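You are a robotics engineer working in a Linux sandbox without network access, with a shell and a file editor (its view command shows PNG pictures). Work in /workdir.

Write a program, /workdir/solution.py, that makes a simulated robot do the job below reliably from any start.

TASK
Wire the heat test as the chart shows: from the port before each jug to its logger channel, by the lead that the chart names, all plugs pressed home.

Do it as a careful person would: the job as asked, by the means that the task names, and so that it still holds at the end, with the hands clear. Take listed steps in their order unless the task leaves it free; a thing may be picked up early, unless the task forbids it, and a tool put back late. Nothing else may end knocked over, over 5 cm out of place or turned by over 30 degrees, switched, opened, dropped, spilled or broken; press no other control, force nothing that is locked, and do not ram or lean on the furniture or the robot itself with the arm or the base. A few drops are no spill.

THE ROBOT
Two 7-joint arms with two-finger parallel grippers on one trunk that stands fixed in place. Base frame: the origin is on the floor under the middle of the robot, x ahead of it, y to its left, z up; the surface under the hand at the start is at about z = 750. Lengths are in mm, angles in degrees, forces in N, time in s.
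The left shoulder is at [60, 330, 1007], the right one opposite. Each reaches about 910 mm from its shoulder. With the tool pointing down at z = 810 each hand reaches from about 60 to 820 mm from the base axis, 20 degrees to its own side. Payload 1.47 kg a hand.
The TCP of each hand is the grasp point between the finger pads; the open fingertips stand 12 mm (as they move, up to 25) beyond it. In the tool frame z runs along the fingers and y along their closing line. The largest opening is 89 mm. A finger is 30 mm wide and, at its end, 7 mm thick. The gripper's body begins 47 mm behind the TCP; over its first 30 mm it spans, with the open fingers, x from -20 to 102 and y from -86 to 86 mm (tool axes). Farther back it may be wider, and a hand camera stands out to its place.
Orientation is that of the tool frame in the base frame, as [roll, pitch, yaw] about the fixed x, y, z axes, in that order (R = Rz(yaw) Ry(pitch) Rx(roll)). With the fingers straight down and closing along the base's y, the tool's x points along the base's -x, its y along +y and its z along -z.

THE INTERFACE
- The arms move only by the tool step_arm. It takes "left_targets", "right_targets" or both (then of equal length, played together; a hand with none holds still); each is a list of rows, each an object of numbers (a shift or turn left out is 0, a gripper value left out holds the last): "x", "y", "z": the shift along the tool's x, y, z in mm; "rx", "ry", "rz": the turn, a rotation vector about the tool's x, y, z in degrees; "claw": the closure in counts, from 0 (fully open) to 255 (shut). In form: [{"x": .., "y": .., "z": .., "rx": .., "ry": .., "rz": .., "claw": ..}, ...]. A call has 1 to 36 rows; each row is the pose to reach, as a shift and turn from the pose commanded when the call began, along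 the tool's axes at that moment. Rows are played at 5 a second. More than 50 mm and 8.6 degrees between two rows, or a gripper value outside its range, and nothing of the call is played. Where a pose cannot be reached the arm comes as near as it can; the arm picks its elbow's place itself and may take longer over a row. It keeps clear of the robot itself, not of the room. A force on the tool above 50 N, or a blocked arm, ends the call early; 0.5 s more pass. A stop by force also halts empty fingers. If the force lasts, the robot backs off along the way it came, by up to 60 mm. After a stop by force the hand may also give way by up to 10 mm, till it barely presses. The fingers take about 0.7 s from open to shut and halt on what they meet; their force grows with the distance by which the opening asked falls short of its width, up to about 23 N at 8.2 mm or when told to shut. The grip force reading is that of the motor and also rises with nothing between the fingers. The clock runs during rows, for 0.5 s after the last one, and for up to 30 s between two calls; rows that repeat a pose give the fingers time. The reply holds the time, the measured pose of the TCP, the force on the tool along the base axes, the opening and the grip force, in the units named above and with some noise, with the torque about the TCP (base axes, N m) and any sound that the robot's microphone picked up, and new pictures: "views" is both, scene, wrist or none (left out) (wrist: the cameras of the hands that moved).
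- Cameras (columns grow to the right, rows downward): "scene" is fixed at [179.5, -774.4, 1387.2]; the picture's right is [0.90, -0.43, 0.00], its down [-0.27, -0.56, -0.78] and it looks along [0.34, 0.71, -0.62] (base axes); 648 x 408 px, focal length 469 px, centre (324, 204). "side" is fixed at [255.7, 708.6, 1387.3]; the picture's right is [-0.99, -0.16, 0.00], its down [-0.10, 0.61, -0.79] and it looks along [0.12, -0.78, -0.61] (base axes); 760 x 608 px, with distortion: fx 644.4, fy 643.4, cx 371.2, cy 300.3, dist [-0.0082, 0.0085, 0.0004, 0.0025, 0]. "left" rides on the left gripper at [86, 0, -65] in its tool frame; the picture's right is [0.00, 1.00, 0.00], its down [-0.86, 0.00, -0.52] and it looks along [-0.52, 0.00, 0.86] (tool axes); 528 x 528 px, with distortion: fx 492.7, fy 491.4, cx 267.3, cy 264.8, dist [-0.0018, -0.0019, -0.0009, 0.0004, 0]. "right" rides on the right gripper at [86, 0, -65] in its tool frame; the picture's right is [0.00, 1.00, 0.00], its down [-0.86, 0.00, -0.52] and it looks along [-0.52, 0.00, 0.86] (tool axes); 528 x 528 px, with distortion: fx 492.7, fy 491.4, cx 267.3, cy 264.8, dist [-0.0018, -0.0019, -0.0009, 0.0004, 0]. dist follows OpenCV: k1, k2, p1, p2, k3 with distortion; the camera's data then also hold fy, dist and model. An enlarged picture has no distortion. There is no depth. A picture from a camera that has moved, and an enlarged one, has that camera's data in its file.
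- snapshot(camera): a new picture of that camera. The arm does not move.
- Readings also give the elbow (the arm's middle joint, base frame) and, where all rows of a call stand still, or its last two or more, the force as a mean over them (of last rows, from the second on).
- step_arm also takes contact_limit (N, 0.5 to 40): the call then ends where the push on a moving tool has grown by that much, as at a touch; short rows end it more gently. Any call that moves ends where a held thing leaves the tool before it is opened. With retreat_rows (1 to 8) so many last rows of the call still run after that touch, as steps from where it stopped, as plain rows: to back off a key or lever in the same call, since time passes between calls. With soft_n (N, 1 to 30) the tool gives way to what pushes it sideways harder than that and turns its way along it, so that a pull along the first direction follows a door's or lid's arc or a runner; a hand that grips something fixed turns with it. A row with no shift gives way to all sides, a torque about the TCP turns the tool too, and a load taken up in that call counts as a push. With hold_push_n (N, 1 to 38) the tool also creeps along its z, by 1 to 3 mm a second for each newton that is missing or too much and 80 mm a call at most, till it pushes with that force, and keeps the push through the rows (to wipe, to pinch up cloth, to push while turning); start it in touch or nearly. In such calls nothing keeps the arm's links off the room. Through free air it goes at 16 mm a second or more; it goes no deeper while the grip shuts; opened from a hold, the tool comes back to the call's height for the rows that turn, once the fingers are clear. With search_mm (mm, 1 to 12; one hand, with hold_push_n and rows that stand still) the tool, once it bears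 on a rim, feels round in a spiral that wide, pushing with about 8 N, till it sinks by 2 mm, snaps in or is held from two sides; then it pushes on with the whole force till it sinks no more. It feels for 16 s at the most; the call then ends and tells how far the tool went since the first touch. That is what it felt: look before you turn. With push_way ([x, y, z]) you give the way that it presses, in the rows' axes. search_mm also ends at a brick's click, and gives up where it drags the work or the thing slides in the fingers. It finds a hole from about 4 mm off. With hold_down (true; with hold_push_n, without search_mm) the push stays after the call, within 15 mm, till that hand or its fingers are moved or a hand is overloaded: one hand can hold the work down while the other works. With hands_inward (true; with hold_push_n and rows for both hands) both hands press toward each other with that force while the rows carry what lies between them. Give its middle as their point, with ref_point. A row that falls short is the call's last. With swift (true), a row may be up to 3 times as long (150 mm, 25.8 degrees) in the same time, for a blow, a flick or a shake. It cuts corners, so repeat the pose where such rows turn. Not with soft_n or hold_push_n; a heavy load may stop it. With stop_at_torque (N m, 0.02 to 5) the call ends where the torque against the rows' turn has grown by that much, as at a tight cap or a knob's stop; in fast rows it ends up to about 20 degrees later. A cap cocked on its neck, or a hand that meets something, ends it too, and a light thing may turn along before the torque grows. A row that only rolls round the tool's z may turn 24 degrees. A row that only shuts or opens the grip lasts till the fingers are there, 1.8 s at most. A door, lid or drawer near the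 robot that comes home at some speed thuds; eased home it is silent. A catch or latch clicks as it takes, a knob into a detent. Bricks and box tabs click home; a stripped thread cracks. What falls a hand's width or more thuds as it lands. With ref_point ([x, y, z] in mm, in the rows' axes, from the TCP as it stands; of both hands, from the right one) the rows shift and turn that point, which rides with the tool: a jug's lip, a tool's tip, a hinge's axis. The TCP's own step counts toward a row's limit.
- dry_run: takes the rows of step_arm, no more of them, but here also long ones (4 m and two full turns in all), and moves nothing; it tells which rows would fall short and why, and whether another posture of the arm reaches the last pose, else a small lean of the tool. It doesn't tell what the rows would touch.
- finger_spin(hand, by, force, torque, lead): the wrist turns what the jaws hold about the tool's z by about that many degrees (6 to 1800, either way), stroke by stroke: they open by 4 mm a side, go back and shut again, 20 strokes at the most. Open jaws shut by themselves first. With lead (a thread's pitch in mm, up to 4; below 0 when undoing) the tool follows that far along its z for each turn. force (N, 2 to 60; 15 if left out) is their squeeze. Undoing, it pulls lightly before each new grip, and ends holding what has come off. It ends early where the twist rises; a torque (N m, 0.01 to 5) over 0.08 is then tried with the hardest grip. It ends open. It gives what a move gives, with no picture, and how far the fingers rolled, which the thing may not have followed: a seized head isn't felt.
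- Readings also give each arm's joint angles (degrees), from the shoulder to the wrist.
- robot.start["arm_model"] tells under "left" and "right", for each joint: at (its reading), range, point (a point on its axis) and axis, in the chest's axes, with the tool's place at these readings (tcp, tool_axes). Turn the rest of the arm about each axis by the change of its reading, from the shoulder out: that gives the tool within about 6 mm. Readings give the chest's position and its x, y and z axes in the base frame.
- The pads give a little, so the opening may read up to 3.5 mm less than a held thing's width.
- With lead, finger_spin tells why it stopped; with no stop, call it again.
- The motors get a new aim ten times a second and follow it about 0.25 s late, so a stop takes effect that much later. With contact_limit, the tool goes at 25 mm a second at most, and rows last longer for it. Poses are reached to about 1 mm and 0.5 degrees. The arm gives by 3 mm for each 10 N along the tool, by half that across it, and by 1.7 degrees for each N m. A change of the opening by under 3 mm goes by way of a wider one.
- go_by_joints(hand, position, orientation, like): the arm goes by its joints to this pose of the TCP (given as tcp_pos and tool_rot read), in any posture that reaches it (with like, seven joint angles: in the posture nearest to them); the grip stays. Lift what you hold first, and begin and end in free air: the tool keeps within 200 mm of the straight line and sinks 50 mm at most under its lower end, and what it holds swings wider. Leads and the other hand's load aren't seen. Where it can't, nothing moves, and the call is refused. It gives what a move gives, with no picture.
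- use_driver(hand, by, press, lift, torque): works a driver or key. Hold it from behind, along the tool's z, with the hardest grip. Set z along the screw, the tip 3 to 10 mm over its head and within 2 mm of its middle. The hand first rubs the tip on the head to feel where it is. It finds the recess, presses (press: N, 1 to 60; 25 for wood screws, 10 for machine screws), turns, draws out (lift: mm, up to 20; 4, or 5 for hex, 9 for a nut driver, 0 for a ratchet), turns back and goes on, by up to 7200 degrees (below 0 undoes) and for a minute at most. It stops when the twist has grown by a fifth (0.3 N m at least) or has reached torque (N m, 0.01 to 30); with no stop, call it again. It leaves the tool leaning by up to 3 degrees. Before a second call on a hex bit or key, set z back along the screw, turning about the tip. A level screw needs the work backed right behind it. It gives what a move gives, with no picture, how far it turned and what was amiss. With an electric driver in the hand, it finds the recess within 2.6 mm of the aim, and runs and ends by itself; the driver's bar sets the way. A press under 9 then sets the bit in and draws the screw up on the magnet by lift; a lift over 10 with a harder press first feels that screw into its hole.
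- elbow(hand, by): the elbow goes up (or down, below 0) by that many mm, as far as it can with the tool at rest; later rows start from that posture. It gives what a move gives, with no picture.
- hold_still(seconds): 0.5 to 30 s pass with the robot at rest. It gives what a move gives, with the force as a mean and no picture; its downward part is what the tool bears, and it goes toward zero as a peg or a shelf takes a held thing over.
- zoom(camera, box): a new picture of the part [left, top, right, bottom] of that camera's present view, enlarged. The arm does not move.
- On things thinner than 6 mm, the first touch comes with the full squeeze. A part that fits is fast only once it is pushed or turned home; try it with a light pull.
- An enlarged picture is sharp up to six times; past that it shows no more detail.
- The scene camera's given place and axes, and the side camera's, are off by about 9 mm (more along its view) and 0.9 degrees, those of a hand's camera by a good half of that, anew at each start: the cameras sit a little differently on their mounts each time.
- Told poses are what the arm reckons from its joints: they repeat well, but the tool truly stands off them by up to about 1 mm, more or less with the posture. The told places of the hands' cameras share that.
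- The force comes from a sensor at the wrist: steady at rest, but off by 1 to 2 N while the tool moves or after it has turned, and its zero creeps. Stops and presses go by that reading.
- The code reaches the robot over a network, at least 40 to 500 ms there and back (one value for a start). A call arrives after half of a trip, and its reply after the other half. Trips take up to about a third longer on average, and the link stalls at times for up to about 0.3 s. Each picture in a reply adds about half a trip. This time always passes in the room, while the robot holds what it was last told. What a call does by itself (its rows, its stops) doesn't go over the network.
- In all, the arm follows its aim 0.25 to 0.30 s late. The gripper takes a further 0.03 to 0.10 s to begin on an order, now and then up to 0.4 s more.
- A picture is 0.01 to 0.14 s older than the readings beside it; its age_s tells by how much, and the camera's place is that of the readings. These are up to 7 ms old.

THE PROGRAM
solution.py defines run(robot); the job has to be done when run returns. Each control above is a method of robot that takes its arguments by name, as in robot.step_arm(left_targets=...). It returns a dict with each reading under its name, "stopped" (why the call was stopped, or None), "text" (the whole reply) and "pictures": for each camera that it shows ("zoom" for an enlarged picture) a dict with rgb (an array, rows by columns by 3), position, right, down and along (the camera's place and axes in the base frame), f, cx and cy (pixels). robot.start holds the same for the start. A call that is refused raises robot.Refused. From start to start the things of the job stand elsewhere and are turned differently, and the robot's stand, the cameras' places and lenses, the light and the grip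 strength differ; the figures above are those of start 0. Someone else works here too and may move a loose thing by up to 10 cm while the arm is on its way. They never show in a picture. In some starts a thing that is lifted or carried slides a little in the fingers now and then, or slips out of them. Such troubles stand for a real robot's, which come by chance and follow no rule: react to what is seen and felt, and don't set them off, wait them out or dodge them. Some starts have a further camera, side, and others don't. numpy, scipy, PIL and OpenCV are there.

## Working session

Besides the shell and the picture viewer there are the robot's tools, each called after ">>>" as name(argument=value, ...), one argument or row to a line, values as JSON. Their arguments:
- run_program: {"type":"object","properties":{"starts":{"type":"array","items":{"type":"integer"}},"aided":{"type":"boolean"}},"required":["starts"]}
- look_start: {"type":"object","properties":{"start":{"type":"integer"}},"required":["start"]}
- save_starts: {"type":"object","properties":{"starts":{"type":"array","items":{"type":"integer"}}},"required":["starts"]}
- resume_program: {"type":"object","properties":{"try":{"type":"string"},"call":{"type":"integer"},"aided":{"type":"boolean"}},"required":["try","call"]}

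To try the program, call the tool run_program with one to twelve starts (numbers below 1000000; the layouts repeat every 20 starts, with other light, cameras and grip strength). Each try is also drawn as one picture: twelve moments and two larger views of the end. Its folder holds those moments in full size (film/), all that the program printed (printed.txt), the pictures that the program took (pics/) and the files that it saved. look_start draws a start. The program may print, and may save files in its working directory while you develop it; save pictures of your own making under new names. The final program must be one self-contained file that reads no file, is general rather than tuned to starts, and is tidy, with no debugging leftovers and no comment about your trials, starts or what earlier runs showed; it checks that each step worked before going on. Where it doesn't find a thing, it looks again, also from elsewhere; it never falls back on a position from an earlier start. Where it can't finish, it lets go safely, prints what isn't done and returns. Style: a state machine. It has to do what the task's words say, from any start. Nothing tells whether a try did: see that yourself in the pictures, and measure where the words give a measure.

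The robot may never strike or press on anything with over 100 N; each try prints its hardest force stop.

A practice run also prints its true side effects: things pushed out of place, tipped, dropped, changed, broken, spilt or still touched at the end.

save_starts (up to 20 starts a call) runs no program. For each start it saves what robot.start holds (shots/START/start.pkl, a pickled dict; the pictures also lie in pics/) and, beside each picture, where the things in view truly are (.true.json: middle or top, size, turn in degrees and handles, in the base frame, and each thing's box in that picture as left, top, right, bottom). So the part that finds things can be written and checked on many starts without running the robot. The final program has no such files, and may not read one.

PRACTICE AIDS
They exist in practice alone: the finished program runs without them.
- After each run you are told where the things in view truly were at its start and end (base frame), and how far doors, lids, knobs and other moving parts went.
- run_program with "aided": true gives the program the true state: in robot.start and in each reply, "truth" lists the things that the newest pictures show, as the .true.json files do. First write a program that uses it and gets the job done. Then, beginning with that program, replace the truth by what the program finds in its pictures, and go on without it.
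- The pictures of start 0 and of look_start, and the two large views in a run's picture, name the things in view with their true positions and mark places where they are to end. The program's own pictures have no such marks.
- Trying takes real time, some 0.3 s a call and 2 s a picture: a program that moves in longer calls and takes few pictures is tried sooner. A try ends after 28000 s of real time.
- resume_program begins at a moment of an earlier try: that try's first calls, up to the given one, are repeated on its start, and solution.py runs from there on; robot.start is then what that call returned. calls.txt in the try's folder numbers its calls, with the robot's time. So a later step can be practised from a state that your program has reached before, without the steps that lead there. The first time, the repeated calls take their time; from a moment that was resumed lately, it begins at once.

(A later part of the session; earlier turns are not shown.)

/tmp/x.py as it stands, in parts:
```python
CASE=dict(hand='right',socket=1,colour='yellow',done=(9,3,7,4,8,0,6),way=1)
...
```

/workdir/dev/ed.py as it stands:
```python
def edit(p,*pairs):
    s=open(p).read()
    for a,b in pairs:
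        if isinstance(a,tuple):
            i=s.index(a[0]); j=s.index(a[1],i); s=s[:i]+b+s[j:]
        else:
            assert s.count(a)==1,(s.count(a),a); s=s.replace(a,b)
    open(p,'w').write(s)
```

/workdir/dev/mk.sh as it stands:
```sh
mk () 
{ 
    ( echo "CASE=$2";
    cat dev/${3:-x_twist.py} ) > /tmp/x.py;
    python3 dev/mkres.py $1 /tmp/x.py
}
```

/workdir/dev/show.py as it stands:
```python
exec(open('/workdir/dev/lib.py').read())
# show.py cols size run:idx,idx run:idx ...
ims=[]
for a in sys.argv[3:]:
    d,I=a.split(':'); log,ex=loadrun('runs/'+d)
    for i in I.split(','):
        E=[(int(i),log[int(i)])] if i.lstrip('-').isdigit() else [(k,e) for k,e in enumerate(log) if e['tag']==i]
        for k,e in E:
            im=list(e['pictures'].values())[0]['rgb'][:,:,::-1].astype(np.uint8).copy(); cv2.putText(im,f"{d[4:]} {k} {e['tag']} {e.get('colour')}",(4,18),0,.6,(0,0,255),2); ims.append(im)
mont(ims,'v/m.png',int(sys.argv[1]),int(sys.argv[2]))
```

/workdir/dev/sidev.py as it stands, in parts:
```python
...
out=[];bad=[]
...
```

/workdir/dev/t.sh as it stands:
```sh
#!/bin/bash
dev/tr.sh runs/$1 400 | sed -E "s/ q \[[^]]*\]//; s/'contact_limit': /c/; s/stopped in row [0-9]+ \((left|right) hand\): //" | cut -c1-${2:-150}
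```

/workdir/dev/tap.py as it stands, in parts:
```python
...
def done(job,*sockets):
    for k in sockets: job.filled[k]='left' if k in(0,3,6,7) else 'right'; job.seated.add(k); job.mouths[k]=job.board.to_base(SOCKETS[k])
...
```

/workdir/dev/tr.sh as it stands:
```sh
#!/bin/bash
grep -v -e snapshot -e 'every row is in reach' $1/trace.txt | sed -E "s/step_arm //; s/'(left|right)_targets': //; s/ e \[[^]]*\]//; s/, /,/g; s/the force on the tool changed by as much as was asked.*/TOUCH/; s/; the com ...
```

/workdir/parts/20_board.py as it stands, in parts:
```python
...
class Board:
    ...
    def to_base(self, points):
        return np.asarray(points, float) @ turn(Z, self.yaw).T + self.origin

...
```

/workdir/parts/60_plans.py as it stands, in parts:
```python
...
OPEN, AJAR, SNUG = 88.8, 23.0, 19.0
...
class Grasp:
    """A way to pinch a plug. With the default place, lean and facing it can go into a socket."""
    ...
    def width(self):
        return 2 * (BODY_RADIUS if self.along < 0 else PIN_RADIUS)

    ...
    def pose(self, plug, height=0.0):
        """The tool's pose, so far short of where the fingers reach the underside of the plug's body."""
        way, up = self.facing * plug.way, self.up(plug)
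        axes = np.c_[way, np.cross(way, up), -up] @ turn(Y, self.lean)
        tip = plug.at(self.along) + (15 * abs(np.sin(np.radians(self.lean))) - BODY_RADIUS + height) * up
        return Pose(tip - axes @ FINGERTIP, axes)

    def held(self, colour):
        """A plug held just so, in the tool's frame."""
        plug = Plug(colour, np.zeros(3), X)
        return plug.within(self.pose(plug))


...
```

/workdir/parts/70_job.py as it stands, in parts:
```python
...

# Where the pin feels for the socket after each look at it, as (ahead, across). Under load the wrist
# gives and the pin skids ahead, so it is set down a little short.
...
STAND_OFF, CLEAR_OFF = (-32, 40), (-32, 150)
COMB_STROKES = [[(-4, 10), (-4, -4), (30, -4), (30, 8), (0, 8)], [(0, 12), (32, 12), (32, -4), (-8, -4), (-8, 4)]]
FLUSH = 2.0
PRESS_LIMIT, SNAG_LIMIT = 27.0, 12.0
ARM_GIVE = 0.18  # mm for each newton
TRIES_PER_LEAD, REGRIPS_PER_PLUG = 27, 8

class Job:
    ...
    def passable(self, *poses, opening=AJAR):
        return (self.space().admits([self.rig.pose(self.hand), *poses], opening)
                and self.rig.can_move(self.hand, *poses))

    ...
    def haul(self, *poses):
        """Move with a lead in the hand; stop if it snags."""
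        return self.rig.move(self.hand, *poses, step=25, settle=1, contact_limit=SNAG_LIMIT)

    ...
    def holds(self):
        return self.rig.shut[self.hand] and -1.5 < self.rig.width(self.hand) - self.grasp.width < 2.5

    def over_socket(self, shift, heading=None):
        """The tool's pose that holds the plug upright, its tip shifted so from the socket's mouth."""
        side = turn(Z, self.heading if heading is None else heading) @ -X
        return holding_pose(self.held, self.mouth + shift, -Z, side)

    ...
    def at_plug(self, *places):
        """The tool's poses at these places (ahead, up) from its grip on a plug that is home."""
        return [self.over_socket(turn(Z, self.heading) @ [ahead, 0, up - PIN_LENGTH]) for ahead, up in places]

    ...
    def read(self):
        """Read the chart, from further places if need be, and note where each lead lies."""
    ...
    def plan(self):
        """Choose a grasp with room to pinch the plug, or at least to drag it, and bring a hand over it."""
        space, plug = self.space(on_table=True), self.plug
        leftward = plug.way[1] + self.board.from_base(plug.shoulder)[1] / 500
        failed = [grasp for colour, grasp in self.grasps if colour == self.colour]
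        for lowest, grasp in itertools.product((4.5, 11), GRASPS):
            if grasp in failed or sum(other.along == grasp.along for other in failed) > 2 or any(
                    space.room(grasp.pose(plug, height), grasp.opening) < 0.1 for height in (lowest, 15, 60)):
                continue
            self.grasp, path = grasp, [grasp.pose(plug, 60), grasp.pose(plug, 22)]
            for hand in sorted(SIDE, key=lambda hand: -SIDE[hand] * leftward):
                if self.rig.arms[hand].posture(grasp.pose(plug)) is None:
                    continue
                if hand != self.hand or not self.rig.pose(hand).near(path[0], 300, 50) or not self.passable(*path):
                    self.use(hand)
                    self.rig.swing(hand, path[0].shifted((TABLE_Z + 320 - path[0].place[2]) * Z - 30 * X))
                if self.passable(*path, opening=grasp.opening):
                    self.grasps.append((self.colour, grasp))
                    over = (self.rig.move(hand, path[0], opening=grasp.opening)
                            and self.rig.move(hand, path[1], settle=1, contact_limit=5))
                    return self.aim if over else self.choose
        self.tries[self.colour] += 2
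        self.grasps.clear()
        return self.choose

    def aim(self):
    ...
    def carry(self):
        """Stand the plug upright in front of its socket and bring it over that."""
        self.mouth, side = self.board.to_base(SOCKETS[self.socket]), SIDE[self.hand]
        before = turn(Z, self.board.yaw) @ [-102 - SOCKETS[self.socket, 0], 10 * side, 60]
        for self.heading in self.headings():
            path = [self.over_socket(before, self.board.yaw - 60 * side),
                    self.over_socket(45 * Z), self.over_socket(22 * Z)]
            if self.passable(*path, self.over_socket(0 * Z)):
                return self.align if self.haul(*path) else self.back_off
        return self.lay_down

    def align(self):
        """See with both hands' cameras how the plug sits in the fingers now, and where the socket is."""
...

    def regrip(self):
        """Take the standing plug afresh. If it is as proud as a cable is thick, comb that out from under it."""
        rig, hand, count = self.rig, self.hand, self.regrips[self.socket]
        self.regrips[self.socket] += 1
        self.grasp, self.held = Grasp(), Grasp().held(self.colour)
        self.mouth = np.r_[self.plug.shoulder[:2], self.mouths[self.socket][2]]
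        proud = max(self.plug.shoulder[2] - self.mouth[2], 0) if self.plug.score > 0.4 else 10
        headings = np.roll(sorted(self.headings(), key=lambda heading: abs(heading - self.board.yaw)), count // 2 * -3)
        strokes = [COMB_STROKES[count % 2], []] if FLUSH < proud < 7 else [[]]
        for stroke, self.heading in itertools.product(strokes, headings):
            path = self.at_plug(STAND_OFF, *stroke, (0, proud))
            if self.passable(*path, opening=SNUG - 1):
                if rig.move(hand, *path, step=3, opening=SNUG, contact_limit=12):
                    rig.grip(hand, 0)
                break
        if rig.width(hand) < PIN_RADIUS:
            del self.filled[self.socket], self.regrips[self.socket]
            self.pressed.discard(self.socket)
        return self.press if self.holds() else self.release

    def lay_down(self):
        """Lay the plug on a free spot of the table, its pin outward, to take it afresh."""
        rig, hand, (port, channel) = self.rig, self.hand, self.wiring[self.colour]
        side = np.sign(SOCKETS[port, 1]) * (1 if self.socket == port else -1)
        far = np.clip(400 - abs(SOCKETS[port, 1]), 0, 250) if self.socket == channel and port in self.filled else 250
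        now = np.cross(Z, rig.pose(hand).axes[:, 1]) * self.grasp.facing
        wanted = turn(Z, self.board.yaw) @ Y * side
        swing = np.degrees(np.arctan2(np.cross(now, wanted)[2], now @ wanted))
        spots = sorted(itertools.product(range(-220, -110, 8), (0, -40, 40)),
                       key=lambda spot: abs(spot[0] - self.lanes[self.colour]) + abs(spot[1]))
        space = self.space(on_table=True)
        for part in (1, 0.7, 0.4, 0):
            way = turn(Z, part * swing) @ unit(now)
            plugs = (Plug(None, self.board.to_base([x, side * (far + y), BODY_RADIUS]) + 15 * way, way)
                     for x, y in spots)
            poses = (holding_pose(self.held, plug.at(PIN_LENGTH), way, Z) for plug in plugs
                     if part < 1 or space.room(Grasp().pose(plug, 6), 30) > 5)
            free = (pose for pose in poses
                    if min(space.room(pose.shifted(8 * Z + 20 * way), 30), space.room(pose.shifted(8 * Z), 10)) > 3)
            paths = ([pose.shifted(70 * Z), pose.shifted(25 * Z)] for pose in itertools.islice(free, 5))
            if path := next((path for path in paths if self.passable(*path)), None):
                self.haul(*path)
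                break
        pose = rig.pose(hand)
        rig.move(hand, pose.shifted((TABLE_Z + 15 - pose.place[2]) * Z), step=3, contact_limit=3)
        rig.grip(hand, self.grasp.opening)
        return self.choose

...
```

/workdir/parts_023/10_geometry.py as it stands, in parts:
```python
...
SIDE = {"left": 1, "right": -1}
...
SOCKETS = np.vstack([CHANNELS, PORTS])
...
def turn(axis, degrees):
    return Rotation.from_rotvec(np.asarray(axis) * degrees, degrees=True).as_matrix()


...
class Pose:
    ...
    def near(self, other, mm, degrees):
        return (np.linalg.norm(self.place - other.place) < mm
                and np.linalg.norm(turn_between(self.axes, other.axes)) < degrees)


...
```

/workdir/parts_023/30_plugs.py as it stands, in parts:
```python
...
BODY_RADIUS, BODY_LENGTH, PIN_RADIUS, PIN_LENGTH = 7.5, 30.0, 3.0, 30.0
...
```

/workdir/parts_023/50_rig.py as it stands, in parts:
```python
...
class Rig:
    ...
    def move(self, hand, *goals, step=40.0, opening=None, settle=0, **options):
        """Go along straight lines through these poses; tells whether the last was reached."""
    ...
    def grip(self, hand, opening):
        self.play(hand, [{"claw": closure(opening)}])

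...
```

View /workdir/v/m.png

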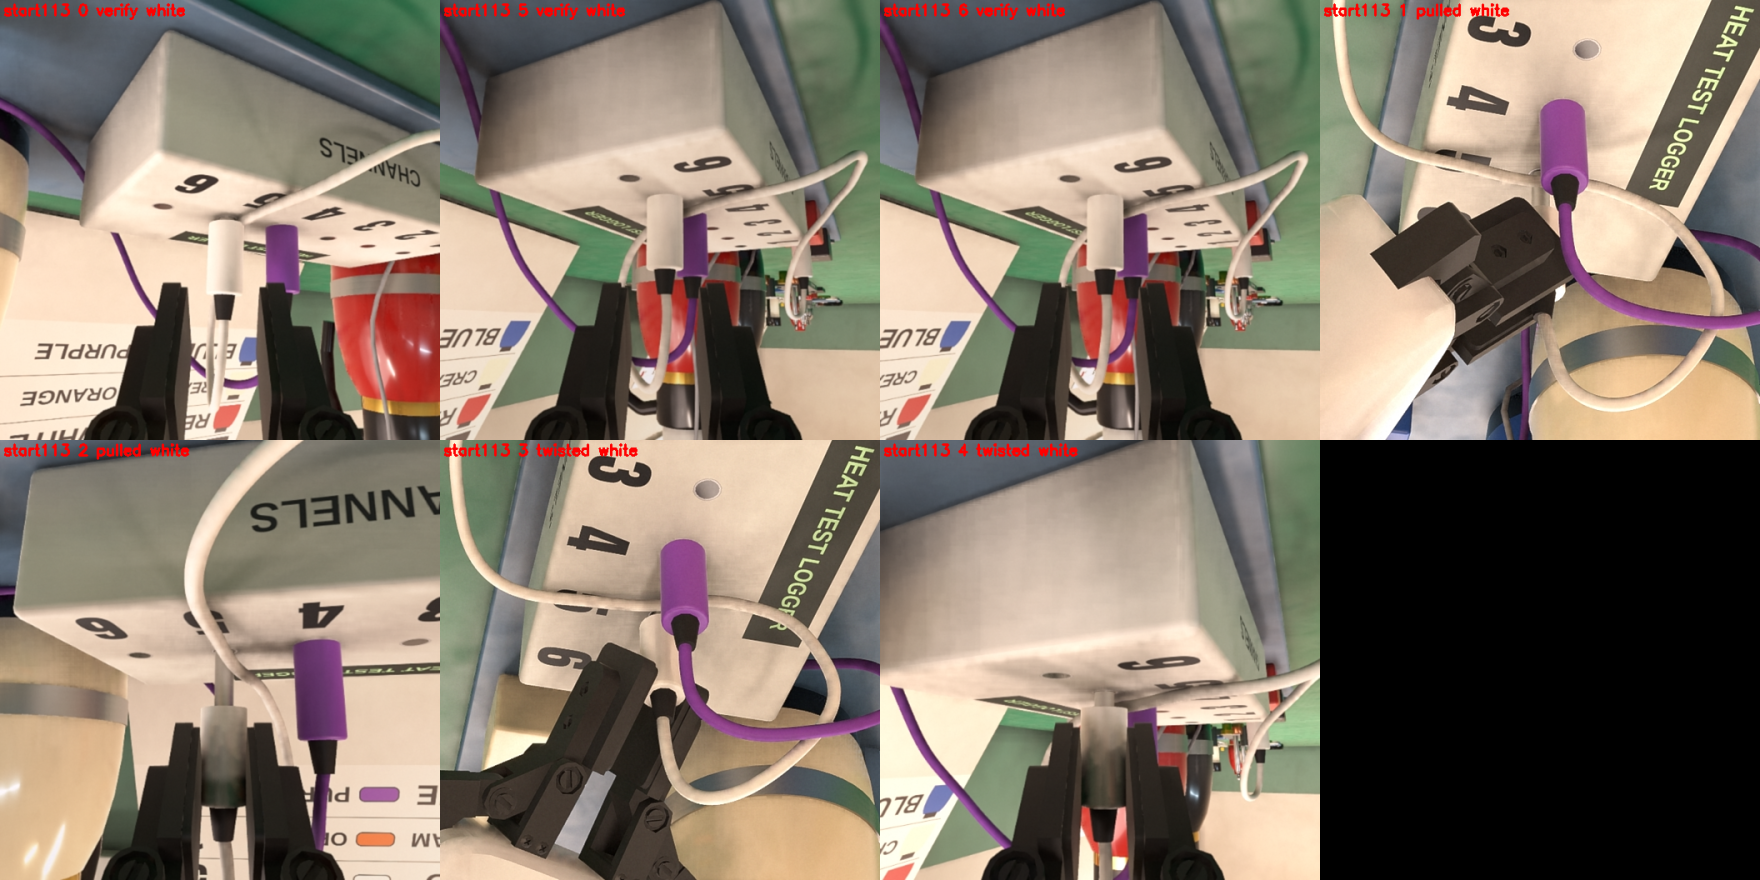

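```bash
cd /workdir && python3 dev/show.py 4 440 "027_start111:54,55,56,57,58,59,60,61" && dev/t.sh 027_start111 170 | tail -90
```

```text
360 zoom left {'box': [176,176,352,352]} 2.99 times; it has an f,cx and cy of its own pic 56
361 go_by_joints left {} t 653.1 [364.4,650.4,1051.9] [-180.0,-21.2,120.1] F [-2.5,-0.7,0.0] w 88.8 
     fit yellow [ -0.8  45.1 107.7] head -35 tilt 0.6 s 0.76 moved [ 0.4 -0.8  0.2] 
     mouth [-0.4  0.  -0.6] held [-7.8 -0.7 19. ] 45.3
== enter yellow right 1 
363 right {4,c6} t 655.1 [598.1,15.1,874.1] [179.3,45.0,-149.0] F [-0.5,0.1,0.0] w 14.8 
364 right {10,c11} t 657.8 [598.6,13.9,861.5] [179.4,44.7,-149.0] F [1.9,0.3,1.1] w 14.8 
== press yellow right 1 
365 right {4} t 659.3 [598.6,14.2,857.7] [179.4,44.6,-148.9] F [0.7,0.2,1.5] w 14.8 
366 right {4} t 660.9 [599.0,14.0,855.5] [179.3,44.7,-149.0] F [-0.9,-0.4,4.9] w 14.8 
367 right {4} t 662.4 [599.0,14.1,851.6] [179.3,44.7,-149.0] F [-0.3,-0.3,4.5] w 14.8 
368 right {4} t 663.9 [599.1,14.0,849.1] [179.2,44.8,-149.1] F [-1.1,-0.9,7.2] w 14.8 
369 right {4} t 665.4 [599.1,13.9,847.6] [179.3,45.2,-149.1] F [-0.7,-0.9,10.3] w 14.8 
370 right {4} t 666.9 [599.5,14.0,844.1] [179.4,45.2,-149.0] F [-0.3,-0.6,9.9] w 14.8 
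371 right {4} t 668.4 [599.7,14.0,840.9] [179.3,45.4,-149.0] F [-0.1,-0.3,11.8] w 14.8 
372 right {4} t 669.9 [599.7,13.9,840.1] [179.3,45.6,-149.0] F [-1.4,-0.9,16.3] w 14.8 
373 right {4} t 671.4 [600.0,14.1,839.6] [179.3,46.0,-149.2] F [-1.3,-1.6,20.1] w 14.8 
374 right {4} t 672.9 [600.3,13.9,839.1] [179.2,46.1,-149.1] F [-2.3,-1.2,21.7] w 14.8 
375 right {4} t 674.4 [600.4,13.9,838.7] [179.1,46.4,-149.1] F [-2.1,-0.7,24.2] w 14.8 
376 right {4} t 676.0 [600.3,14.0,838.6] [179.2,46.4,-149.2] F [-1.7,-1.2,24.2] w 14.8 
377 right {4} t 677.5 [600.4,14.1,838.2] [179.6,46.7,-148.6] F [-0.5,-0.3,25.0] w 14.8 
378 right {4} t 679.0 [600.4,14.0,837.9] [179.6,46.8,-148.6] F [-1.0,-0.4,26.1] w 14.8 
379 right {4} t 680.5 [600.4,14.0,837.8] [179.6,46.8,-148.6] F [-1.1,-0.5,26.2] w 14.8 
380 right {4} t 682.0 [600.4,14.0,837.8] [179.6,46.8,-148.6] F [-1.0,-0.4,26.2] w 14.8 
381 right {4} t 683.5 [600.2,14.0,837.9] [179.8,46.4,-148.5] F [1.8,0.6,18.7] w 14.8 
== release yellow right 1 
382 right {1} t 685.5 [599.7,13.7,838.6] [179.8,46.4,-148.5] F [0.3,-0.3,-0.1] w 20.8 
383 right {4} t 687.0 [568.6,-2.9,865.4] [179.6,42.7,-148.5] F [0.3,0.0,0.1] w 20.8 
== verify yellow right 1 
     fit yellow [-0.3 44.7 57.4] head -90 tilt 0.1 s 1.13 moved [ 0.1 -0.3  0.1] 
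== regrip yellow right 1 
386 right {22,c12} t 692.8 [587.0,22.4,854.2] [179.4,44.8,-175.6] F [0.0,0.2,-0.1] w 18.9 
387 right {22,c12} t 697.9 [623.5,24.1,837.9] [-179.6,44.5,-174.8] F [-2.5,-2.1,-6.5] w 18.5 
388 right {14,c12} t 701.6 [597.0,23.6,848.4] [179.7,45.8,-175.7] F [0.1,0.0,0.1] w 18.9 
== release yellow right 1 
389 right {1} t 703.0 [596.9,23.7,848.4] [179.7,45.8,-175.7] F [0.2,0.0,0.2] w 20.8 
390 right {4} t 704.5 [562.9,19.2,878.8] [-179.8,44.9,-175.0] F [0.2,0.1,0.2] w 20.8 
== verify yellow right 1 
     fit yellow [ 0.4 45.2 56.8] head 90 tilt 0.1 s 1.06 moved [ 0.9  0.2 -0.6] 
== regrip yellow right 1 
393 right {22,c12} t 710.3 [612.9,24.6,851.0] [-179.7,44.9,-174.9] F [-0.2,0.5,0.1] w 18.5 
394 right {22,c12} t 715.4 [596.2,24.6,835.3] [179.3,45.1,-176.1] F [-0.1,-0.8,-0.1] w 18.5 
395 right {9,c12} t 718.0 [595.9,22.7,841.7] [-179.7,44.9,-174.9] F [-0.5,-0.1,0.1] w 18.5 
396 right {1} t 719.1 [595.8,22.6,841.8] [-179.7,44.9,-174.9] F [-0.5,0.1,0.1] w 14.8 
== press yellow right 1 
397 right {4} t 720.6 [595.9,22.7,841.6] [-179.7,45.2,-174.9] F [-2.4,-0.5,5.2] w 14.8 
398 right {4} t 722.1 [596.6,22.4,841.3] [-179.8,45.5,-175.1] F [-4.1,-0.8,8.6] w 14.8 
399 right {4} t 723.7 [596.5,22.3,840.8] [-179.9,46.1,-175.0] F [-2.8,0.3,13.1] w 14.8 
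400 right {4} t 725.2 [596.5,22.6,840.0] [180.0,46.5,-175.3] F [-4.0,-1.2,18.7] w 14.8 
401 right {4} t 726.7 [596.4,22.6,839.6] [179.9,46.8,-175.3] F [-3.1,-0.8,21.0] w 14.8 
402 right {4} t 728.2 [596.4,22.7,839.6] [179.9,47.0,-175.3] F [-1.9,-0.1,21.4] w 14.8 
403 right {4} t 729.7 [596.4,22.6,839.3] [179.8,47.2,-175.4] F [-2.9,-0.4,23.6] w 14.8 
404 right {4} t 731.2 [596.4,22.7,839.3] [179.8,47.2,-175.4] F [-2.8,-0.4,24.1] w 14.8 
405 right {4} t 732.7 [596.2,22.6,839.1] [179.7,47.4,-175.5] F [-0.8,-0.2,24.7] w 14.8 
406 right {4} t 734.4 [596.2,22.5,838.7] [179.7,47.5,-175.5] F [-1.3,-0.4,25.4] w 14.8 
407 right {4} t 735.9 [596.2,22.5,838.7] [179.7,47.5,-175.5] F [-1.2,-0.3,25.5] w 14.8 
408 right {4} t 737.4 [596.2,22.5,838.5] [179.7,47.5,-175.5] F [-1.3,-0.3,25.8] w 14.8 
409 right {4} t 738.9 [595.9,22.4,838.4] [179.7,47.6,-175.6] F [0.5,0.5,25.3] w 14.8 
410 right {4} t 740.4 [595.9,22.6,837.5] [179.7,47.5,-175.5] F [-0.2,0.1,25.8] w 14.8 ['heard: snap']
411 right {4} t 741.9 [595.7,22.5,837.4] [179.7,47.7,-175.6] F [0.9,0.4,26.7] w 14.8 
412 right {4} t 743.5 [596.0,22.6,837.6] [179.8,47.3,-175.5] F [1.1,0.7,21.7] w 14.8 
== release yellow right 1 
413 right {1} t 745.4 [596.1,22.7,839.8] [179.9,47.4,-175.4] F [-0.7,0.2,-0.4] w 20.4 
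414 right {4} t 746.9 [560.4,19.4,859.4] [-179.4,42.4,-174.8] F [-0.1,0.4,-0.6] w 20.4 
== verify yellow right 1 
     fit yellow [ 0.6 44.9 56.2] head 90 tilt 0.1 s 1.05 moved [ 1.  -0.2 -1.2] 
== withdraw yellow right 1 
416 right {5,c12.0} t 754.8 [559.4,19.2,1030.9] [-179.5,42.6,-174.8] F [-0.2,-0.2,0.4] w 20.4 
418 right {8} t 757.3 [405.6,-145.6,1169.1] [179.8,-0.8,-140.4] F [-0.2,0.5,0.6] w 88.8 
== choose yellow right 1 
== inspect yellow right 1 
419 go_by_joints right {} t 759.2 [402.8,-229.2,1034.8] [179.9,18.6,-160.0] F [-0.1,0.2,0.5] w 88.8 
421 right {2} t 760.5 [403.0,-229.0,1034.9] [179.8,18.7,-160.5] F [-0.2,0.0,0.5] w 88.8 
423 go_by_joints right {} t 763.1 [363.8,-651.8,1052.3] [179.8,-20.9,-119.8] F [0.0,-0.4,0.4] w 88.8 
424 go_by_joints left {} t 766.3 [407.8,191.4,1034.1] [179.8,18.8,159.5] F [-0.7,-0.3,-0.6] w 88.8 
426 left {2} t 767.6 [407.2,192.4,1033.7] [-179.8,18.8,159.9] F [-0.6,-0.3,-0.6] w 88.8 
     fit yellow [-2.6 42.9 62.1] head -90 tilt 0.1 s 1.01 moved [ 0.3 -0.5  3.6] 
     fit yellow [-1.7 45.1 59.6] head 90 tilt 0.0 s 0.94 moved [1.2 1.6 1.2] 
     fit yellow [-29.  274.7  39.6] head 90 tilt 0.1 s 1.05 moved [ 0.   0.2 -1.5] 
     fit white [ -3.1 -46.8  60.3] head -90 tilt 0.1 s 0.9 moved [-0.2  0.3  2.2] 
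     fit white [ -2.8 -47.2  59. ] head -90 tilt 0.0 s 0.78 moved [ 0.  -0.1  1. ] 
     fit white [-29.1 164.2  40. ] head 90 tilt 0.1 s 0.94 moved [-0.4 -0.5 -1.4] 
     fit orange [ -30.2 -166.2   40.3] head 90 tilt 0.1 s 1.04 moved [ 0.4 -0.5 -2.2] 
     fit orange [-0.9 75.4 54.7] head 90 tilt 0.2 s 0.97 moved [-0.4  0.4 -2.5] 
     fit orange [-0.1 75.3 52.2] head -90 tilt 0.3 s 0.7 moved [ 0.4  0.3 -5. ] 
     fit purple [ -30.1 -275.9   40.1] head 90 tilt 0.1 s 1.03 moved [ 0.  -0.7 -3. ] 
     fit purple [ -0.6 -14.9  59.1] head 90 tilt 0.0 s 1.0 moved [-0.1  0.4  1.7] 
     fit purple [ -0.6 -15.3  55.1] head -90 tilt 0.1 s 1.09 moved [-0.1 -0.1 -2.3] 
== finish yellow left 1 
428 go_by_joints left {} t 771.9 [364.5,650.2,1052.0] [-179.9,-21.2,120.0] F [-2.5,-1.2,-0.2] w 88.8 
```

View /workdir/v/m.png

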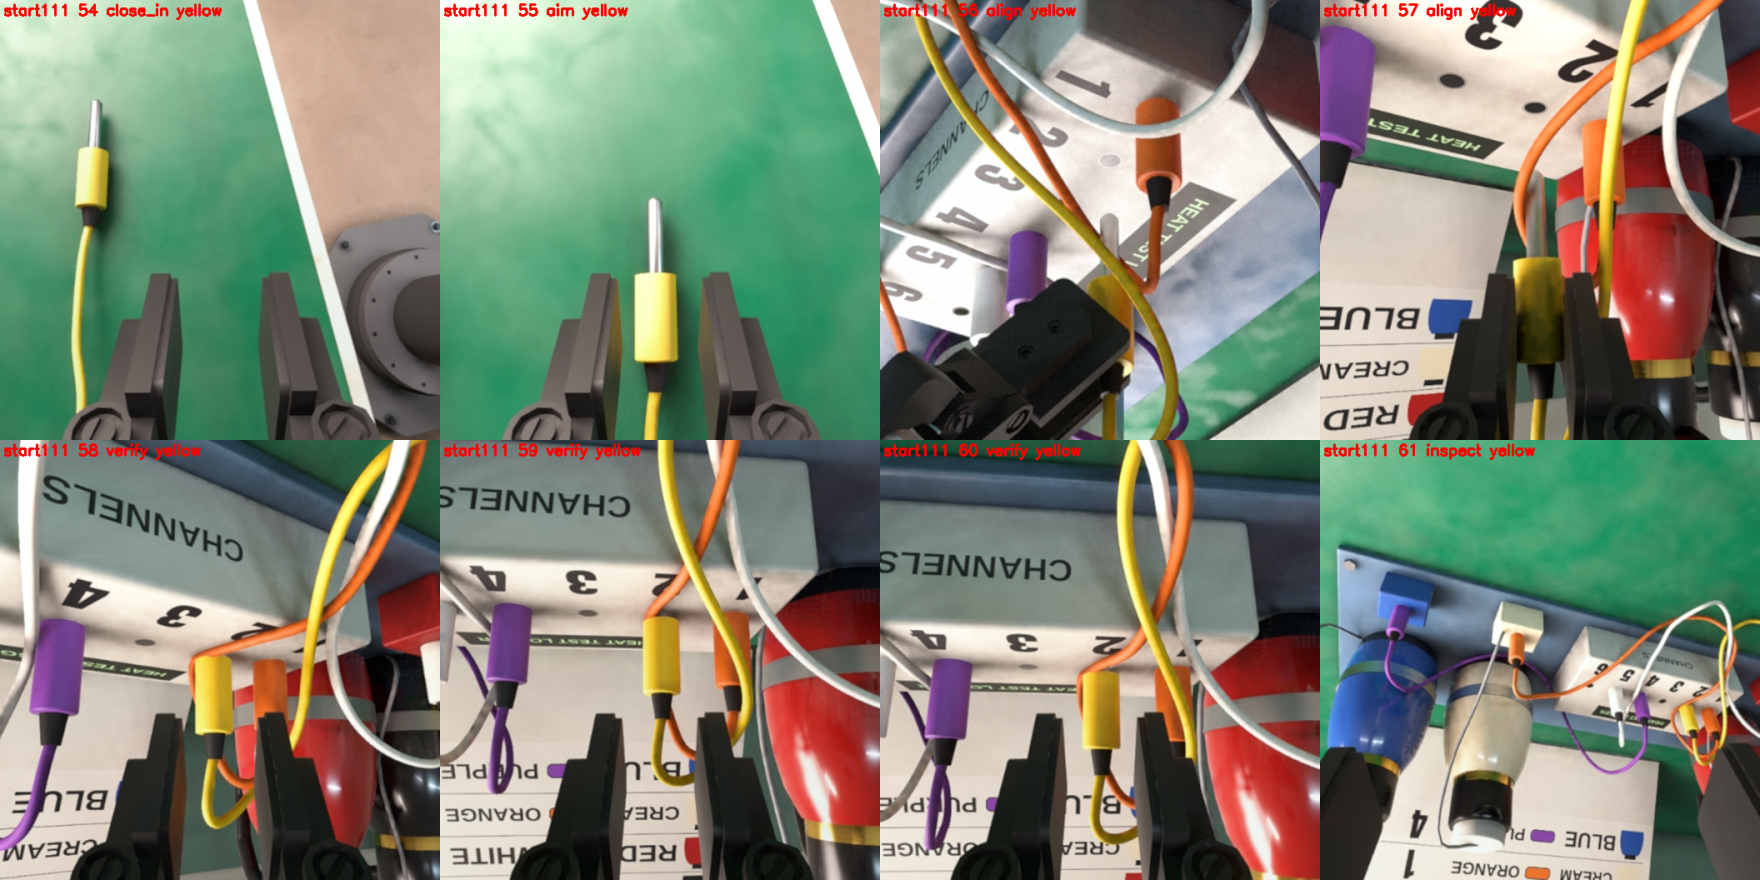

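```bash
cd /workdir && for d in runs/02[5-7]_*; do echo -n "$d: "; grep "== regrip" $d/trace.txt | sort | uniq -c | tr '\n' ';'; grep -o "} .*" $d/printed.txt | tail -1 | cut -c1-170; done; cat runs/028_start113/printed.txt | cut -c1-200; dev/t.sh 028_start113 150 | sed -n 5,30p
```

```text
runs/025_start31: } -0.9/1.09 -0.1/1.22 -0.5/0.77 -0.3/1.23 -0.3/1.18 0.6/0.91 -0.8/1.16 -0.5/1.22
runs/025_start41: } 0.2/1.07 0.4/1.12 0.3/0.88 -0.9/0.89 -0.4/1.13 -0.7/0.86 0.7/1.17 -0.2/1.14
runs/025_start45:       7 == regrip purple right 9 ;} 2.8/1.00 6.3/0.91 3.3/0.91 3.4/0.95 2.5/0.99 3.6/0.97 3.1/0.98 -0.0/0.87 0.2/1.01 0.4/0.98 0.1/1.08 0.3/1.01 -0.5/1.17 -0.8/0.98
runs/025_start48: } -0.1/1.19 -0.4/1.22 -0.5/0.90 0.5/0.96 -0.2/1.23 -0.2/1.03 0.4/1.25 -0.0/0.93
runs/025_start52: } -0.4/1.11 -0.6/1.19 -0.5/0.70 -0.5/0.91 -0.2/1.22 -0.7/0.95 -0.1/1.19 0.6/1.14
runs/025_start56: } -0.8/1.02 -0.0/1.14 0.5/0.67 0.3/0.90 0.2/1.11 0.6/1.05 0.1/1.13 0.7/1.09
runs/026_start41: } 0.1/1.07 0.2/1.12 0.3/0.87 -0.5/0.90 -0.3/1.14 0.5/0.83 0.7/1.18 0.3/1.13
runs/026_start45: } 0.3/1.11 0.2/1.11 0.6/1.04 0.0/0.96 0.2/1.19 0.8/0.96 0.3/1.18 0.3/0.98
runs/026_start47: } -0.6/1.15 -0.4/1.07 -1.0/0.73 0.2/0.97 -0.2/1.15 0.4/1.01 0.3/1.17 -0.5/1.14
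runs/026_start51:       3 == regrip orange left 0 ;} 0.4/1.06 0.1/1.14 -0.7/0.94 0.4/1.04 0.3/1.19 2.3/0.90 3.0/1.13 2.3/1.11 -1.1/0.96 -0.0/1.07 0.2/0.92
runs/026_start52: } -1.1/1.11 -0.4/1.17 -0.3/0.71 -0.5/0.89 -0.1/1.21 -0.6/1.10 -0.7/1.18 0.3/1.21
runs/026_start57: } -0.2/1.10 -0.6/1.20 -0.5/0.92 -0.1/0.97 0.1/1.16 0.5/1.08 0.2/1.22 0.1/1.12
runs/027_start100: } -0.8/1.07 0.4/1.19 0.8/1.02 0.1/0.94 -0.5/1.12 -0.8/1.10 0.7/1.27 0.4/1.15
runs/027_start102: } -0.4/1.11 -0.7/1.12 -0.4/0.72 0.3/0.93 -0.3/1.16 -0.8/1.10 0.8/1.16 0.4/1.10
runs/027_start103: } -0.6/1.12 0.1/1.14 -0.6/0.88 0.4/0.95 -0.8/1.19 -0.7/1.09 0.2/1.22 0.3/1.11
runs/027_start104: } -1.2/1.09 -0.4/1.14 -0.1/0.67 0.0/0.95 -0.2/1.19 -0.1/1.07 -0.2/1.19 0.1/1.13
runs/027_start106: } -0.8/1.07 0.5/1.18 -0.2/1.04 0.8/0.83 0.5/1.10 0.3/1.10 0.7/1.27 0.3/1.11
runs/027_start109: } -0.0/1.13 -0.2/1.16 -0.5/0.80 0.2/0.97 -0.1/1.16 -0.4/1.03 -0.2/1.19 0.1/1.14
runs/027_start110: } -1.0/1.05 0.2/1.15 -0.5/0.76 0.4/0.96 -0.8/1.15 -0.1/1.06 -0.2/1.20 0.7/1.11
runs/027_start111:       2 == regrip yellow right 1 ;} -0.4/1.04 -0.0/1.12 -0.2/0.93 -0.1/0.90 -0.3/1.15 -0.2/0.99 -0.1/1.12 3.1/1.13 2.4/1.06 1.8/1.05
runs/027_start113:       8 == regrip white right 4 ;} -0.2/1.08 0.1/1.20 0.5/1.04 2.6/0.96 2.8/0.88 2.8/0.89 2.8/0.87 2.4/0.89 2.7/0.85 2.6/0.88 2.7/0.81 2.9/0.84 -0.1/1.18 -0.5/1.05 0.5/1.26 -0.2/1.13
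runs/027_start114: } -0.7/1.11 -0.2/1.15 -0.4/0.68 -0.5/1.03 -0.6/1.25 1.1/1.00 -0.4/1.13 0.2/1.14
[-10.   5.  15.  24.  32.  42.  52.  65.]
proud 2.453669307121004
go True True
pull True [ 1.5 -0.2  0.7]
can True
twist True [-2.1  0.5  9.9]
proud -0.2565626600288624
verify press release verify verify | t 487.2 calls 22 pics 7 {'pop': 1, 'snap': 1} 2.5/0.96 -0.3/1.10 -0.2/1.10
4 right {6} t 458.7 [516.4,-5.3,877.8] [-179.9,45.1,169.7] F [0.4,-0.1,-0.3] w 18.5 
5 right {17,c12} t 462.9 [547.7,-12.1,840.5] [-179.8,45.1,170.3] F [-0.2,-1.2,-0.2] w 18.5 
6 right {1} t 464.2 [547.7,-11.6,840.6] [-179.9,45.1,170.3] F [0.0,0.7,0.4] w 14.7 
7 right {9,c32} t 467.6 [548.0,-11.8,857.7] [-179.8,45.1,170.0] F [1.5,-0.2,0.7] w 14.7 ['heard: pop']
8 zoom left {'box': [176,176,352,352]} 2.99 times; it has an f,cx and cy of its own pic 1
11 right {22,c30} t 474.1 [558.2,-32.3,847.0] [179.4,45.6,-118.7] F [-1.1,-0.3,8.6] w 14.7 
12 right {1,c30} t 475.2 [559.2,-32.9,843.3] [179.9,45.3,-115.1] F [-2.1,0.5,9.9] w 14.7 
13 zoom left {'box': [176,176,352,352]} 2.99 times; it has an f,cx and cy of its own pic 3
== press white right 4 
15 right {4} t 477.7 [559.1,-33.1,838.7] [180.0,45.3,-115.1] F [-0.8,0.4,9.3] w 14.7 
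16 right {4} t 479.5 [558.9,-33.4,837.0] [180.0,45.5,-115.0] F [-2.3,-0.1,13.0] w 14.7 ['heard: snap']
17 right {4} t 481.1 [559.0,-33.4,836.9] [-180.0,45.7,-115.0] F [-3.8,-1.0,16.4] w 14.7 
18 right {4} t 482.7 [558.8,-33.4,837.0] [-179.8,45.5,-114.9] F [0.0,0.8,10.6] w 14.7 
== release white right 4 
19 right {1} t 485.5 [559.5,-33.7,838.0] [-179.9,44.4,-115.0] F [0.2,0.0,0.1] w 20.4 
20 right {4} t 487.2 [544.6,-63.8,871.5] [179.9,45.0,-115.4] F [-0.1,0.1,-0.1] w 20.4 
== verify white right 4 
     fit white [  0.3 -46.   54.3] head 90 tilt 0.0 s 1.1 moved [ 0.3 -0.7 -3.3] 
== verify white right 4 
     fit white [  0.2 -46.   54.4] head 90 tilt 0.1 s 1.1 moved [ 0.2 -0.7 -3.2] 
```

```bash
cd /workdir && cat > dev/snapf.py <<'E'
import re,glob,sys,numpy as np
rows=[]
for d in sorted(sum((glob.glob('runs/'+a+'*') for a in sys.argv[1:]),[])):
    try: L=open(d+'/trace.txt').read().split('\n== ')
    except: continue
    pr=re.findall(r'(-?\d+\.\d)/(\d\.\d\d)',open(d+'/printed.txt').read()); vi=0; last=None
    for b in L:
        if b.startswith('press'):
            F=[(float(m[1]),float(m[2]),'snap' in l) for l in b.split('\n') if (m:=re.search(r't [\d.]+ \[[^,]+,[^,]+,([^\]]+)\].* F \[[^,]+,[^,]+,([^\]]+)\]',l))]
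            k=next((i for i,f in enumerate(F) if f[2]),None)
            last=(b.split('\n')[0],k,[f[1] for f in F[k-2:k+2]] if k is not None and k>1 else max(f[1] for f in F))
        if b.startswith('verify'):
            if last and vi<len(pr): rows.append((float(pr[vi][0]),d[5:],last))
            vi+=1; last=None
good=[r for r in rows if r[0]<1.5 and isinstance(r[2][2],list)]
A=np.array([r[2][2] for r in good]); print(len(A)); print(np.percentile(A,[0,10,50,90,97,100],axis=0).round(1)); print('steps',np.percentile([r[2][1] for r in good],[0,10,50,90,97,100]))
for r in rows:
    if r[0]>=1.0 or not isinstance(r[2][2],list) or max(r[2][2][:3])>20: print(r)
E
python3 dev/snapf.py 023 025 026 027
```

```text
250
[[ 6.8  7.6  7.4  8.7]
 [ 8.7  8.7  8.9 10.3]
 [ 9.6  9.1 10.6 13.2]
 [12.6 10.3 13.9 16.7]
 [14.3 11.  15.1 18.1]
 [22.4 22.5 20.4 23.1]]
steps [ 2.  6.  6.  7.  7. 10.]
(1.1, '023_start45', ('press yellow left 6 ', 6, [8.9, 9.2, 13.4, 15.2]))
(4.4, '023_start45', ('press white right 4 ', None, 27.3))
(0.7, '023_start45', ('press white right 4 ', 1, 13.2))
(3.4, '023_start48', ('press white right 4 ', 8, [18.3, 22.8, 22.5, 25.6]))
(2.9, '023_start48', ('press white right 4 ', None, 28.4))
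(3.6, '023_start48', ('press white right 4 ', None, 28.5))
(3.4, '023_start48', ('press white right 4 ', None, 28.2))
(3.4, '023_start48', ('press white right 4 ', None, 26.8))
(2.9, '023_start48', ('press white right 4 ', None, 27.4))
(2.6, '023_start48', ('press white right 4 ', None, 27.3))
(2.9, '023_start48', ('press white right 4 ', None, 27.4))
(3.2, '023_start48', ('press white right 4 ', None, 27.4))
(1.1, '023_start56', ('press yellow right 1 ', 7, [9.3, 8.8, 11.0, 14.1]))
(2.8, '025_start45', ('press purple right 9 ', None, 26.5))
(3.3, '025_start45', ('press purple right 9 ', None, 28.6))
(2.5, '025_start45', ('press purple right 9 ', None, 28.6))
(3.1, '025_start45', ('press purple right 9 ', None, 26.6))
(0.3, '026_start45', ('press yellow right 1 ', 10, [22.4, 22.5, 20.4, 23.1]))
(2.3, '026_start51', ('press orange left 0 ', None, 26.0))
(3.0, '026_start51', ('press orange left 0 ', None, 27.1))
(2.3, '026_start51', ('press orange left 0 ', 10, [25.6, 25.3, 25.5, 26.3]))
(-1.1, '026_start51', ('press orange left 0 ', None, 27.6))
(0.3, '027_start102', ('press white right 4 ', 8, [17.9, 22.0, 19.3, 22.5]))
(3.1, '027_start111', ('press yellow right 1 ', None, 26.2))
(1.8, '027_start111', ('press yellow right 1 ', 13, [25.8, 25.3, 25.8, 26.7]))
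(2.6, '027_start113', ('press white right 4 ', 13, [23.8, 23.8, 22.6, 25.8]))
(2.8, '027_start113', ('press white right 4 ', None, 26.3))
(2.8, '027_start113', ('press white right 4 ', None, 27.1))
(2.8, '027_start113', ('press white right 4 ', None, 27.6))
(2.4, '027_start113', ('press white right 4 ', None, 26.9))
(2.7, '027_start113', ('press white right 4 ', None, 26.6))
(2.6, '027_start113', ('press white right 4 ', None, 27.8))
(2.7, '027_start113', ('press white right 4 ', None, 27.3))
(2.9, '027_start113', ('press white right 4 ', None, 28.1))
(1.1, '027_start114', ('press orange left 0 ', 6, [10.6, 8.9, 9.0, 10.0]))
```

```bash
cd /workdir && cp -r parts parts_027 && python3 - <<'E'
exec(open('dev/ed.py').read())
edit('parts/70_job.py',
('''# Where the pin feels for''','''# The ways by which the pin's tip comes to its socket, as (ahead, toward the hand's own side, up) from the mouth.
# Each time that the plug has caught a cable under it and is pulled out again, the next way is taken.
ROUTES = [[(0, 0, 45)],
          [(-70, 0, 115), (30, 30, 115), (30, 30, 10), (0, 0, 10)],
          [(-70, 0, 115), (0, 0, 115)],
          [(-70, 0, 115), (30, -30, 115), (30, -30, 10), (0, 0, 10)]]
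# Where the pin feels for'''),
('FLUSH = 2.0','FLUSH = 1.35'),
('PRESS_LIMIT, SNAG_LIMIT = 27.0, 12.0','PRESS_LIMIT, PULL_LIMIT, SNAG_LIMIT = 27.0, 32.0, 12.0'),
('REGRIPS_PER_PLUG = 27, 8','REGRIPS_PER_PLUG = 27, 11'),
(('''        before = turn(Z, self.board.yaw)''','''        return self.lay_down

    def align'''),
'''        routes = ROUTES[self.regrips[self.socket] // 3::-1]
        for route, self.heading in itertools.product(routes, self.headings()[::1 if len(routes) == 1 else -1]):
            shifts = np.multiply([(-102 - SOCKETS[self.socket, 0], 10, 60), *route, (0, 0, 22)], [1, side, 1])
            before, *others = shifts @ turn(Z, self.board.yaw).T
            path = [self.over_socket(before, self.board.yaw - 60 * side), *map(self.over_socket, others)]
            if self.passable(*path, self.over_socket(0 * Z)):
                return self.align if self.haul(*path) else self.back_off
'''),
('''        self.grasps.clear()
        self.tries["looks at the socket"] = 0
''','''        self.grasps.clear()
'''),
('''        self.mouth, side = self.board.to_base(SOCKETS[self.socket]), SIDE[self.hand]
''','''        self.mouth, side = self.board.to_base(SOCKETS[self.socket]), SIDE[self.hand]
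        self.tries["looks at the socket"] = 0
'''),
(('''    def regrip(self):''','''    def lay_down'''),
'''    def regrip(self):
        """Take the standing plug afresh to press it.

        If it is as proud as a cable is thick, comb that out from under it first, or every third time unplug it.
        """
        rig, hand, (rounds, count) = self.rig, self.hand, divmod(self.regrips[self.socket], 3)
        self.regrips[self.socket] += 1
        self.grasp, self.held = Grasp(), Grasp().held(self.colour)
        self.mouth = np.r_[self.plug.shoulder[:2], self.mouths[self.socket][2]]
        proud = max(self.plug.shoulder[2] - self.mouth[2], 0) if self.plug.score > 0.4 else 10
        caught = FLUSH < proud < 7
        strokes = COMB_STROKES[count:count + 1] if caught else []
        headings = sorted(self.headings(), reverse=hand == "left")
        for stroke, self.heading in itertools.product(strokes + [[]], np.roll(headings, -3 * rounds * len(strokes))):
            path = self.at_plug(STAND_OFF, *stroke, (0, proud))
            if self.passable(*path, opening=SNUG - 1):
                if rig.move(hand, *path, step=3, opening=SNUG, contact_limit=12):
                    rig.grip(hand, 0)
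                break
        if rig.width(hand) < PIN_RADIUS:
            del self.filled[self.socket], self.regrips[self.socket]
            self.pressed.discard(self.socket)
        if not self.holds():
            return self.release
        return self.unplug if caught and not strokes else self.press

    def unplug(self):
        """Pull the plug out. It goes back turned and by another way, so that the cables fall differently."""
        pops = self.rig.sounds["pop"]
        self.rig.move(self.hand, self.over_socket(10 * Z), step=2, contact_limit=PULL_LIMIT)
        self.rig.sounds["pop"] = pops
        self.pressed.discard(self.socket)
        if not self.holds() or not self.rig.pose(self.hand).near(self.over_socket(10 * Z), 8, 5):
            return self.release
        del self.filled[self.socket]
        return self.carry if self.haul(self.over_socket(45 * Z)) else self.back_off

'''))
E
cat > dev/x_go.py <<'E'
def main(job,tap):
    rig=job.rig; h=job.hand=CASE['hand']; job.board=job.boards[h]; done(job,*CASE['done']); k=job.socket=CASE['socket']; job.filled[k]=h; job.colour=CASE['colour']
    job.mouth=job.mouths[k]=job.board.to_base(SOCKETS[k]+[0,-.3,-.4]); job.grasp=Grasp(); job.held=Grasp().held(job.colour)
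    job.heading=job.headings()[0]; job.regrips[k]=CASE.get('count',2)
    state=job.verify
    while state and state!=job.withdraw and state!=job.choose: state=state()
E
. dev/mk.sh; mk 027_start113 "dict(hand='right',socket=4,colour='white',done=(9,3,7),count=2)" x_go.py
```

```text
(no output)
```

>>> resume_program(
  try="027_start113",
  call=232,
)

```text
start 113: the program ran to its end; ended at 702 s after 127 calls; force stops 0; side effects: none; picture: runs/030_start113/film.png
truly, at the start (base frame, mm): yellow lead middle [346.0, 74.0, 753.0]; yellow plug middle [346.0, 359.0, 757.0], turned 0.0 degrees; yellow plug middle [342.0, -211.0, 757.0], turned 179.0 degrees; white lead middle [387.0, 11.0, 753.0]; white plug middle [381.0, 296.0, 757.0], turned 1.0 degrees; white plug middle [388.0, -274.0, 757.0], turned -180.0 degrees; orange lead middle [422.0, 73.0, 753.0]; orange plug middle [416.0, 358.0, 757.0], turned 1.0 degrees; orange plug middle [424.0, -212.0, 757.0], turned -180.0 degrees; purple lead middle [475.0, 48.0, 753.0]; purple plug middle [481.0, 333.0, 757.0], turned -1.0 degrees; purple plug middle [465.0, -237.0, 757.0], turned 178.0 degrees
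truly, at the end (base frame, mm): yellow lead middle [346.0, 74.0, 753.0]; yellow plug middle [346.0, 359.0, 757.0], turned 0.0 degrees; yellow plug middle [342.0, -211.0, 757.0], turned 179.0 degrees; white lead middle [564.0, 46.0, 851.0]; white plug middle [539.0, 195.0, 793.0], turned -23.0 degrees; white plug middle [567.0, -15.0, 809.0], turned -111.0 degrees; orange lead middle [422.0, 73.0, 753.0]; orange plug middle [416.0, 358.0, 757.0], turned 1.0 degrees; orange plug middle [424.0, -212.0, 758.0], turned 179.0 degrees; purple lead middle [607.0, -101.0, 810.0]; purple plug middle [567.0, 15.0, 809.0], turned -40.0 degrees; purple plug middle [539.0, -245.0, 793.0], turned 150.0 degrees; wiring chart middle [911.0, 49.0, 926.0], turned -97.0 degrees; brass guide bush middle [640.0, 710.0, 763.0], turned -90.0 degrees; grey spacer middle [620.0, 840.0, 772.0], turned -90.0 degrees; brass guide bush middle [700.0, 710.0, 763.0], turned -90.0 degrees
verify regrip unplug carry align enter press release verify regrip press release verify regrip press release verify regrip unplug carry align enter press release verify | t 701.2 calls 126 pics 12 {'pop': 0, 'snap': 1} 2.6/0.96 3.5/0.84 3.4/0.93 3.3/0.98 0.0/1.04
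```

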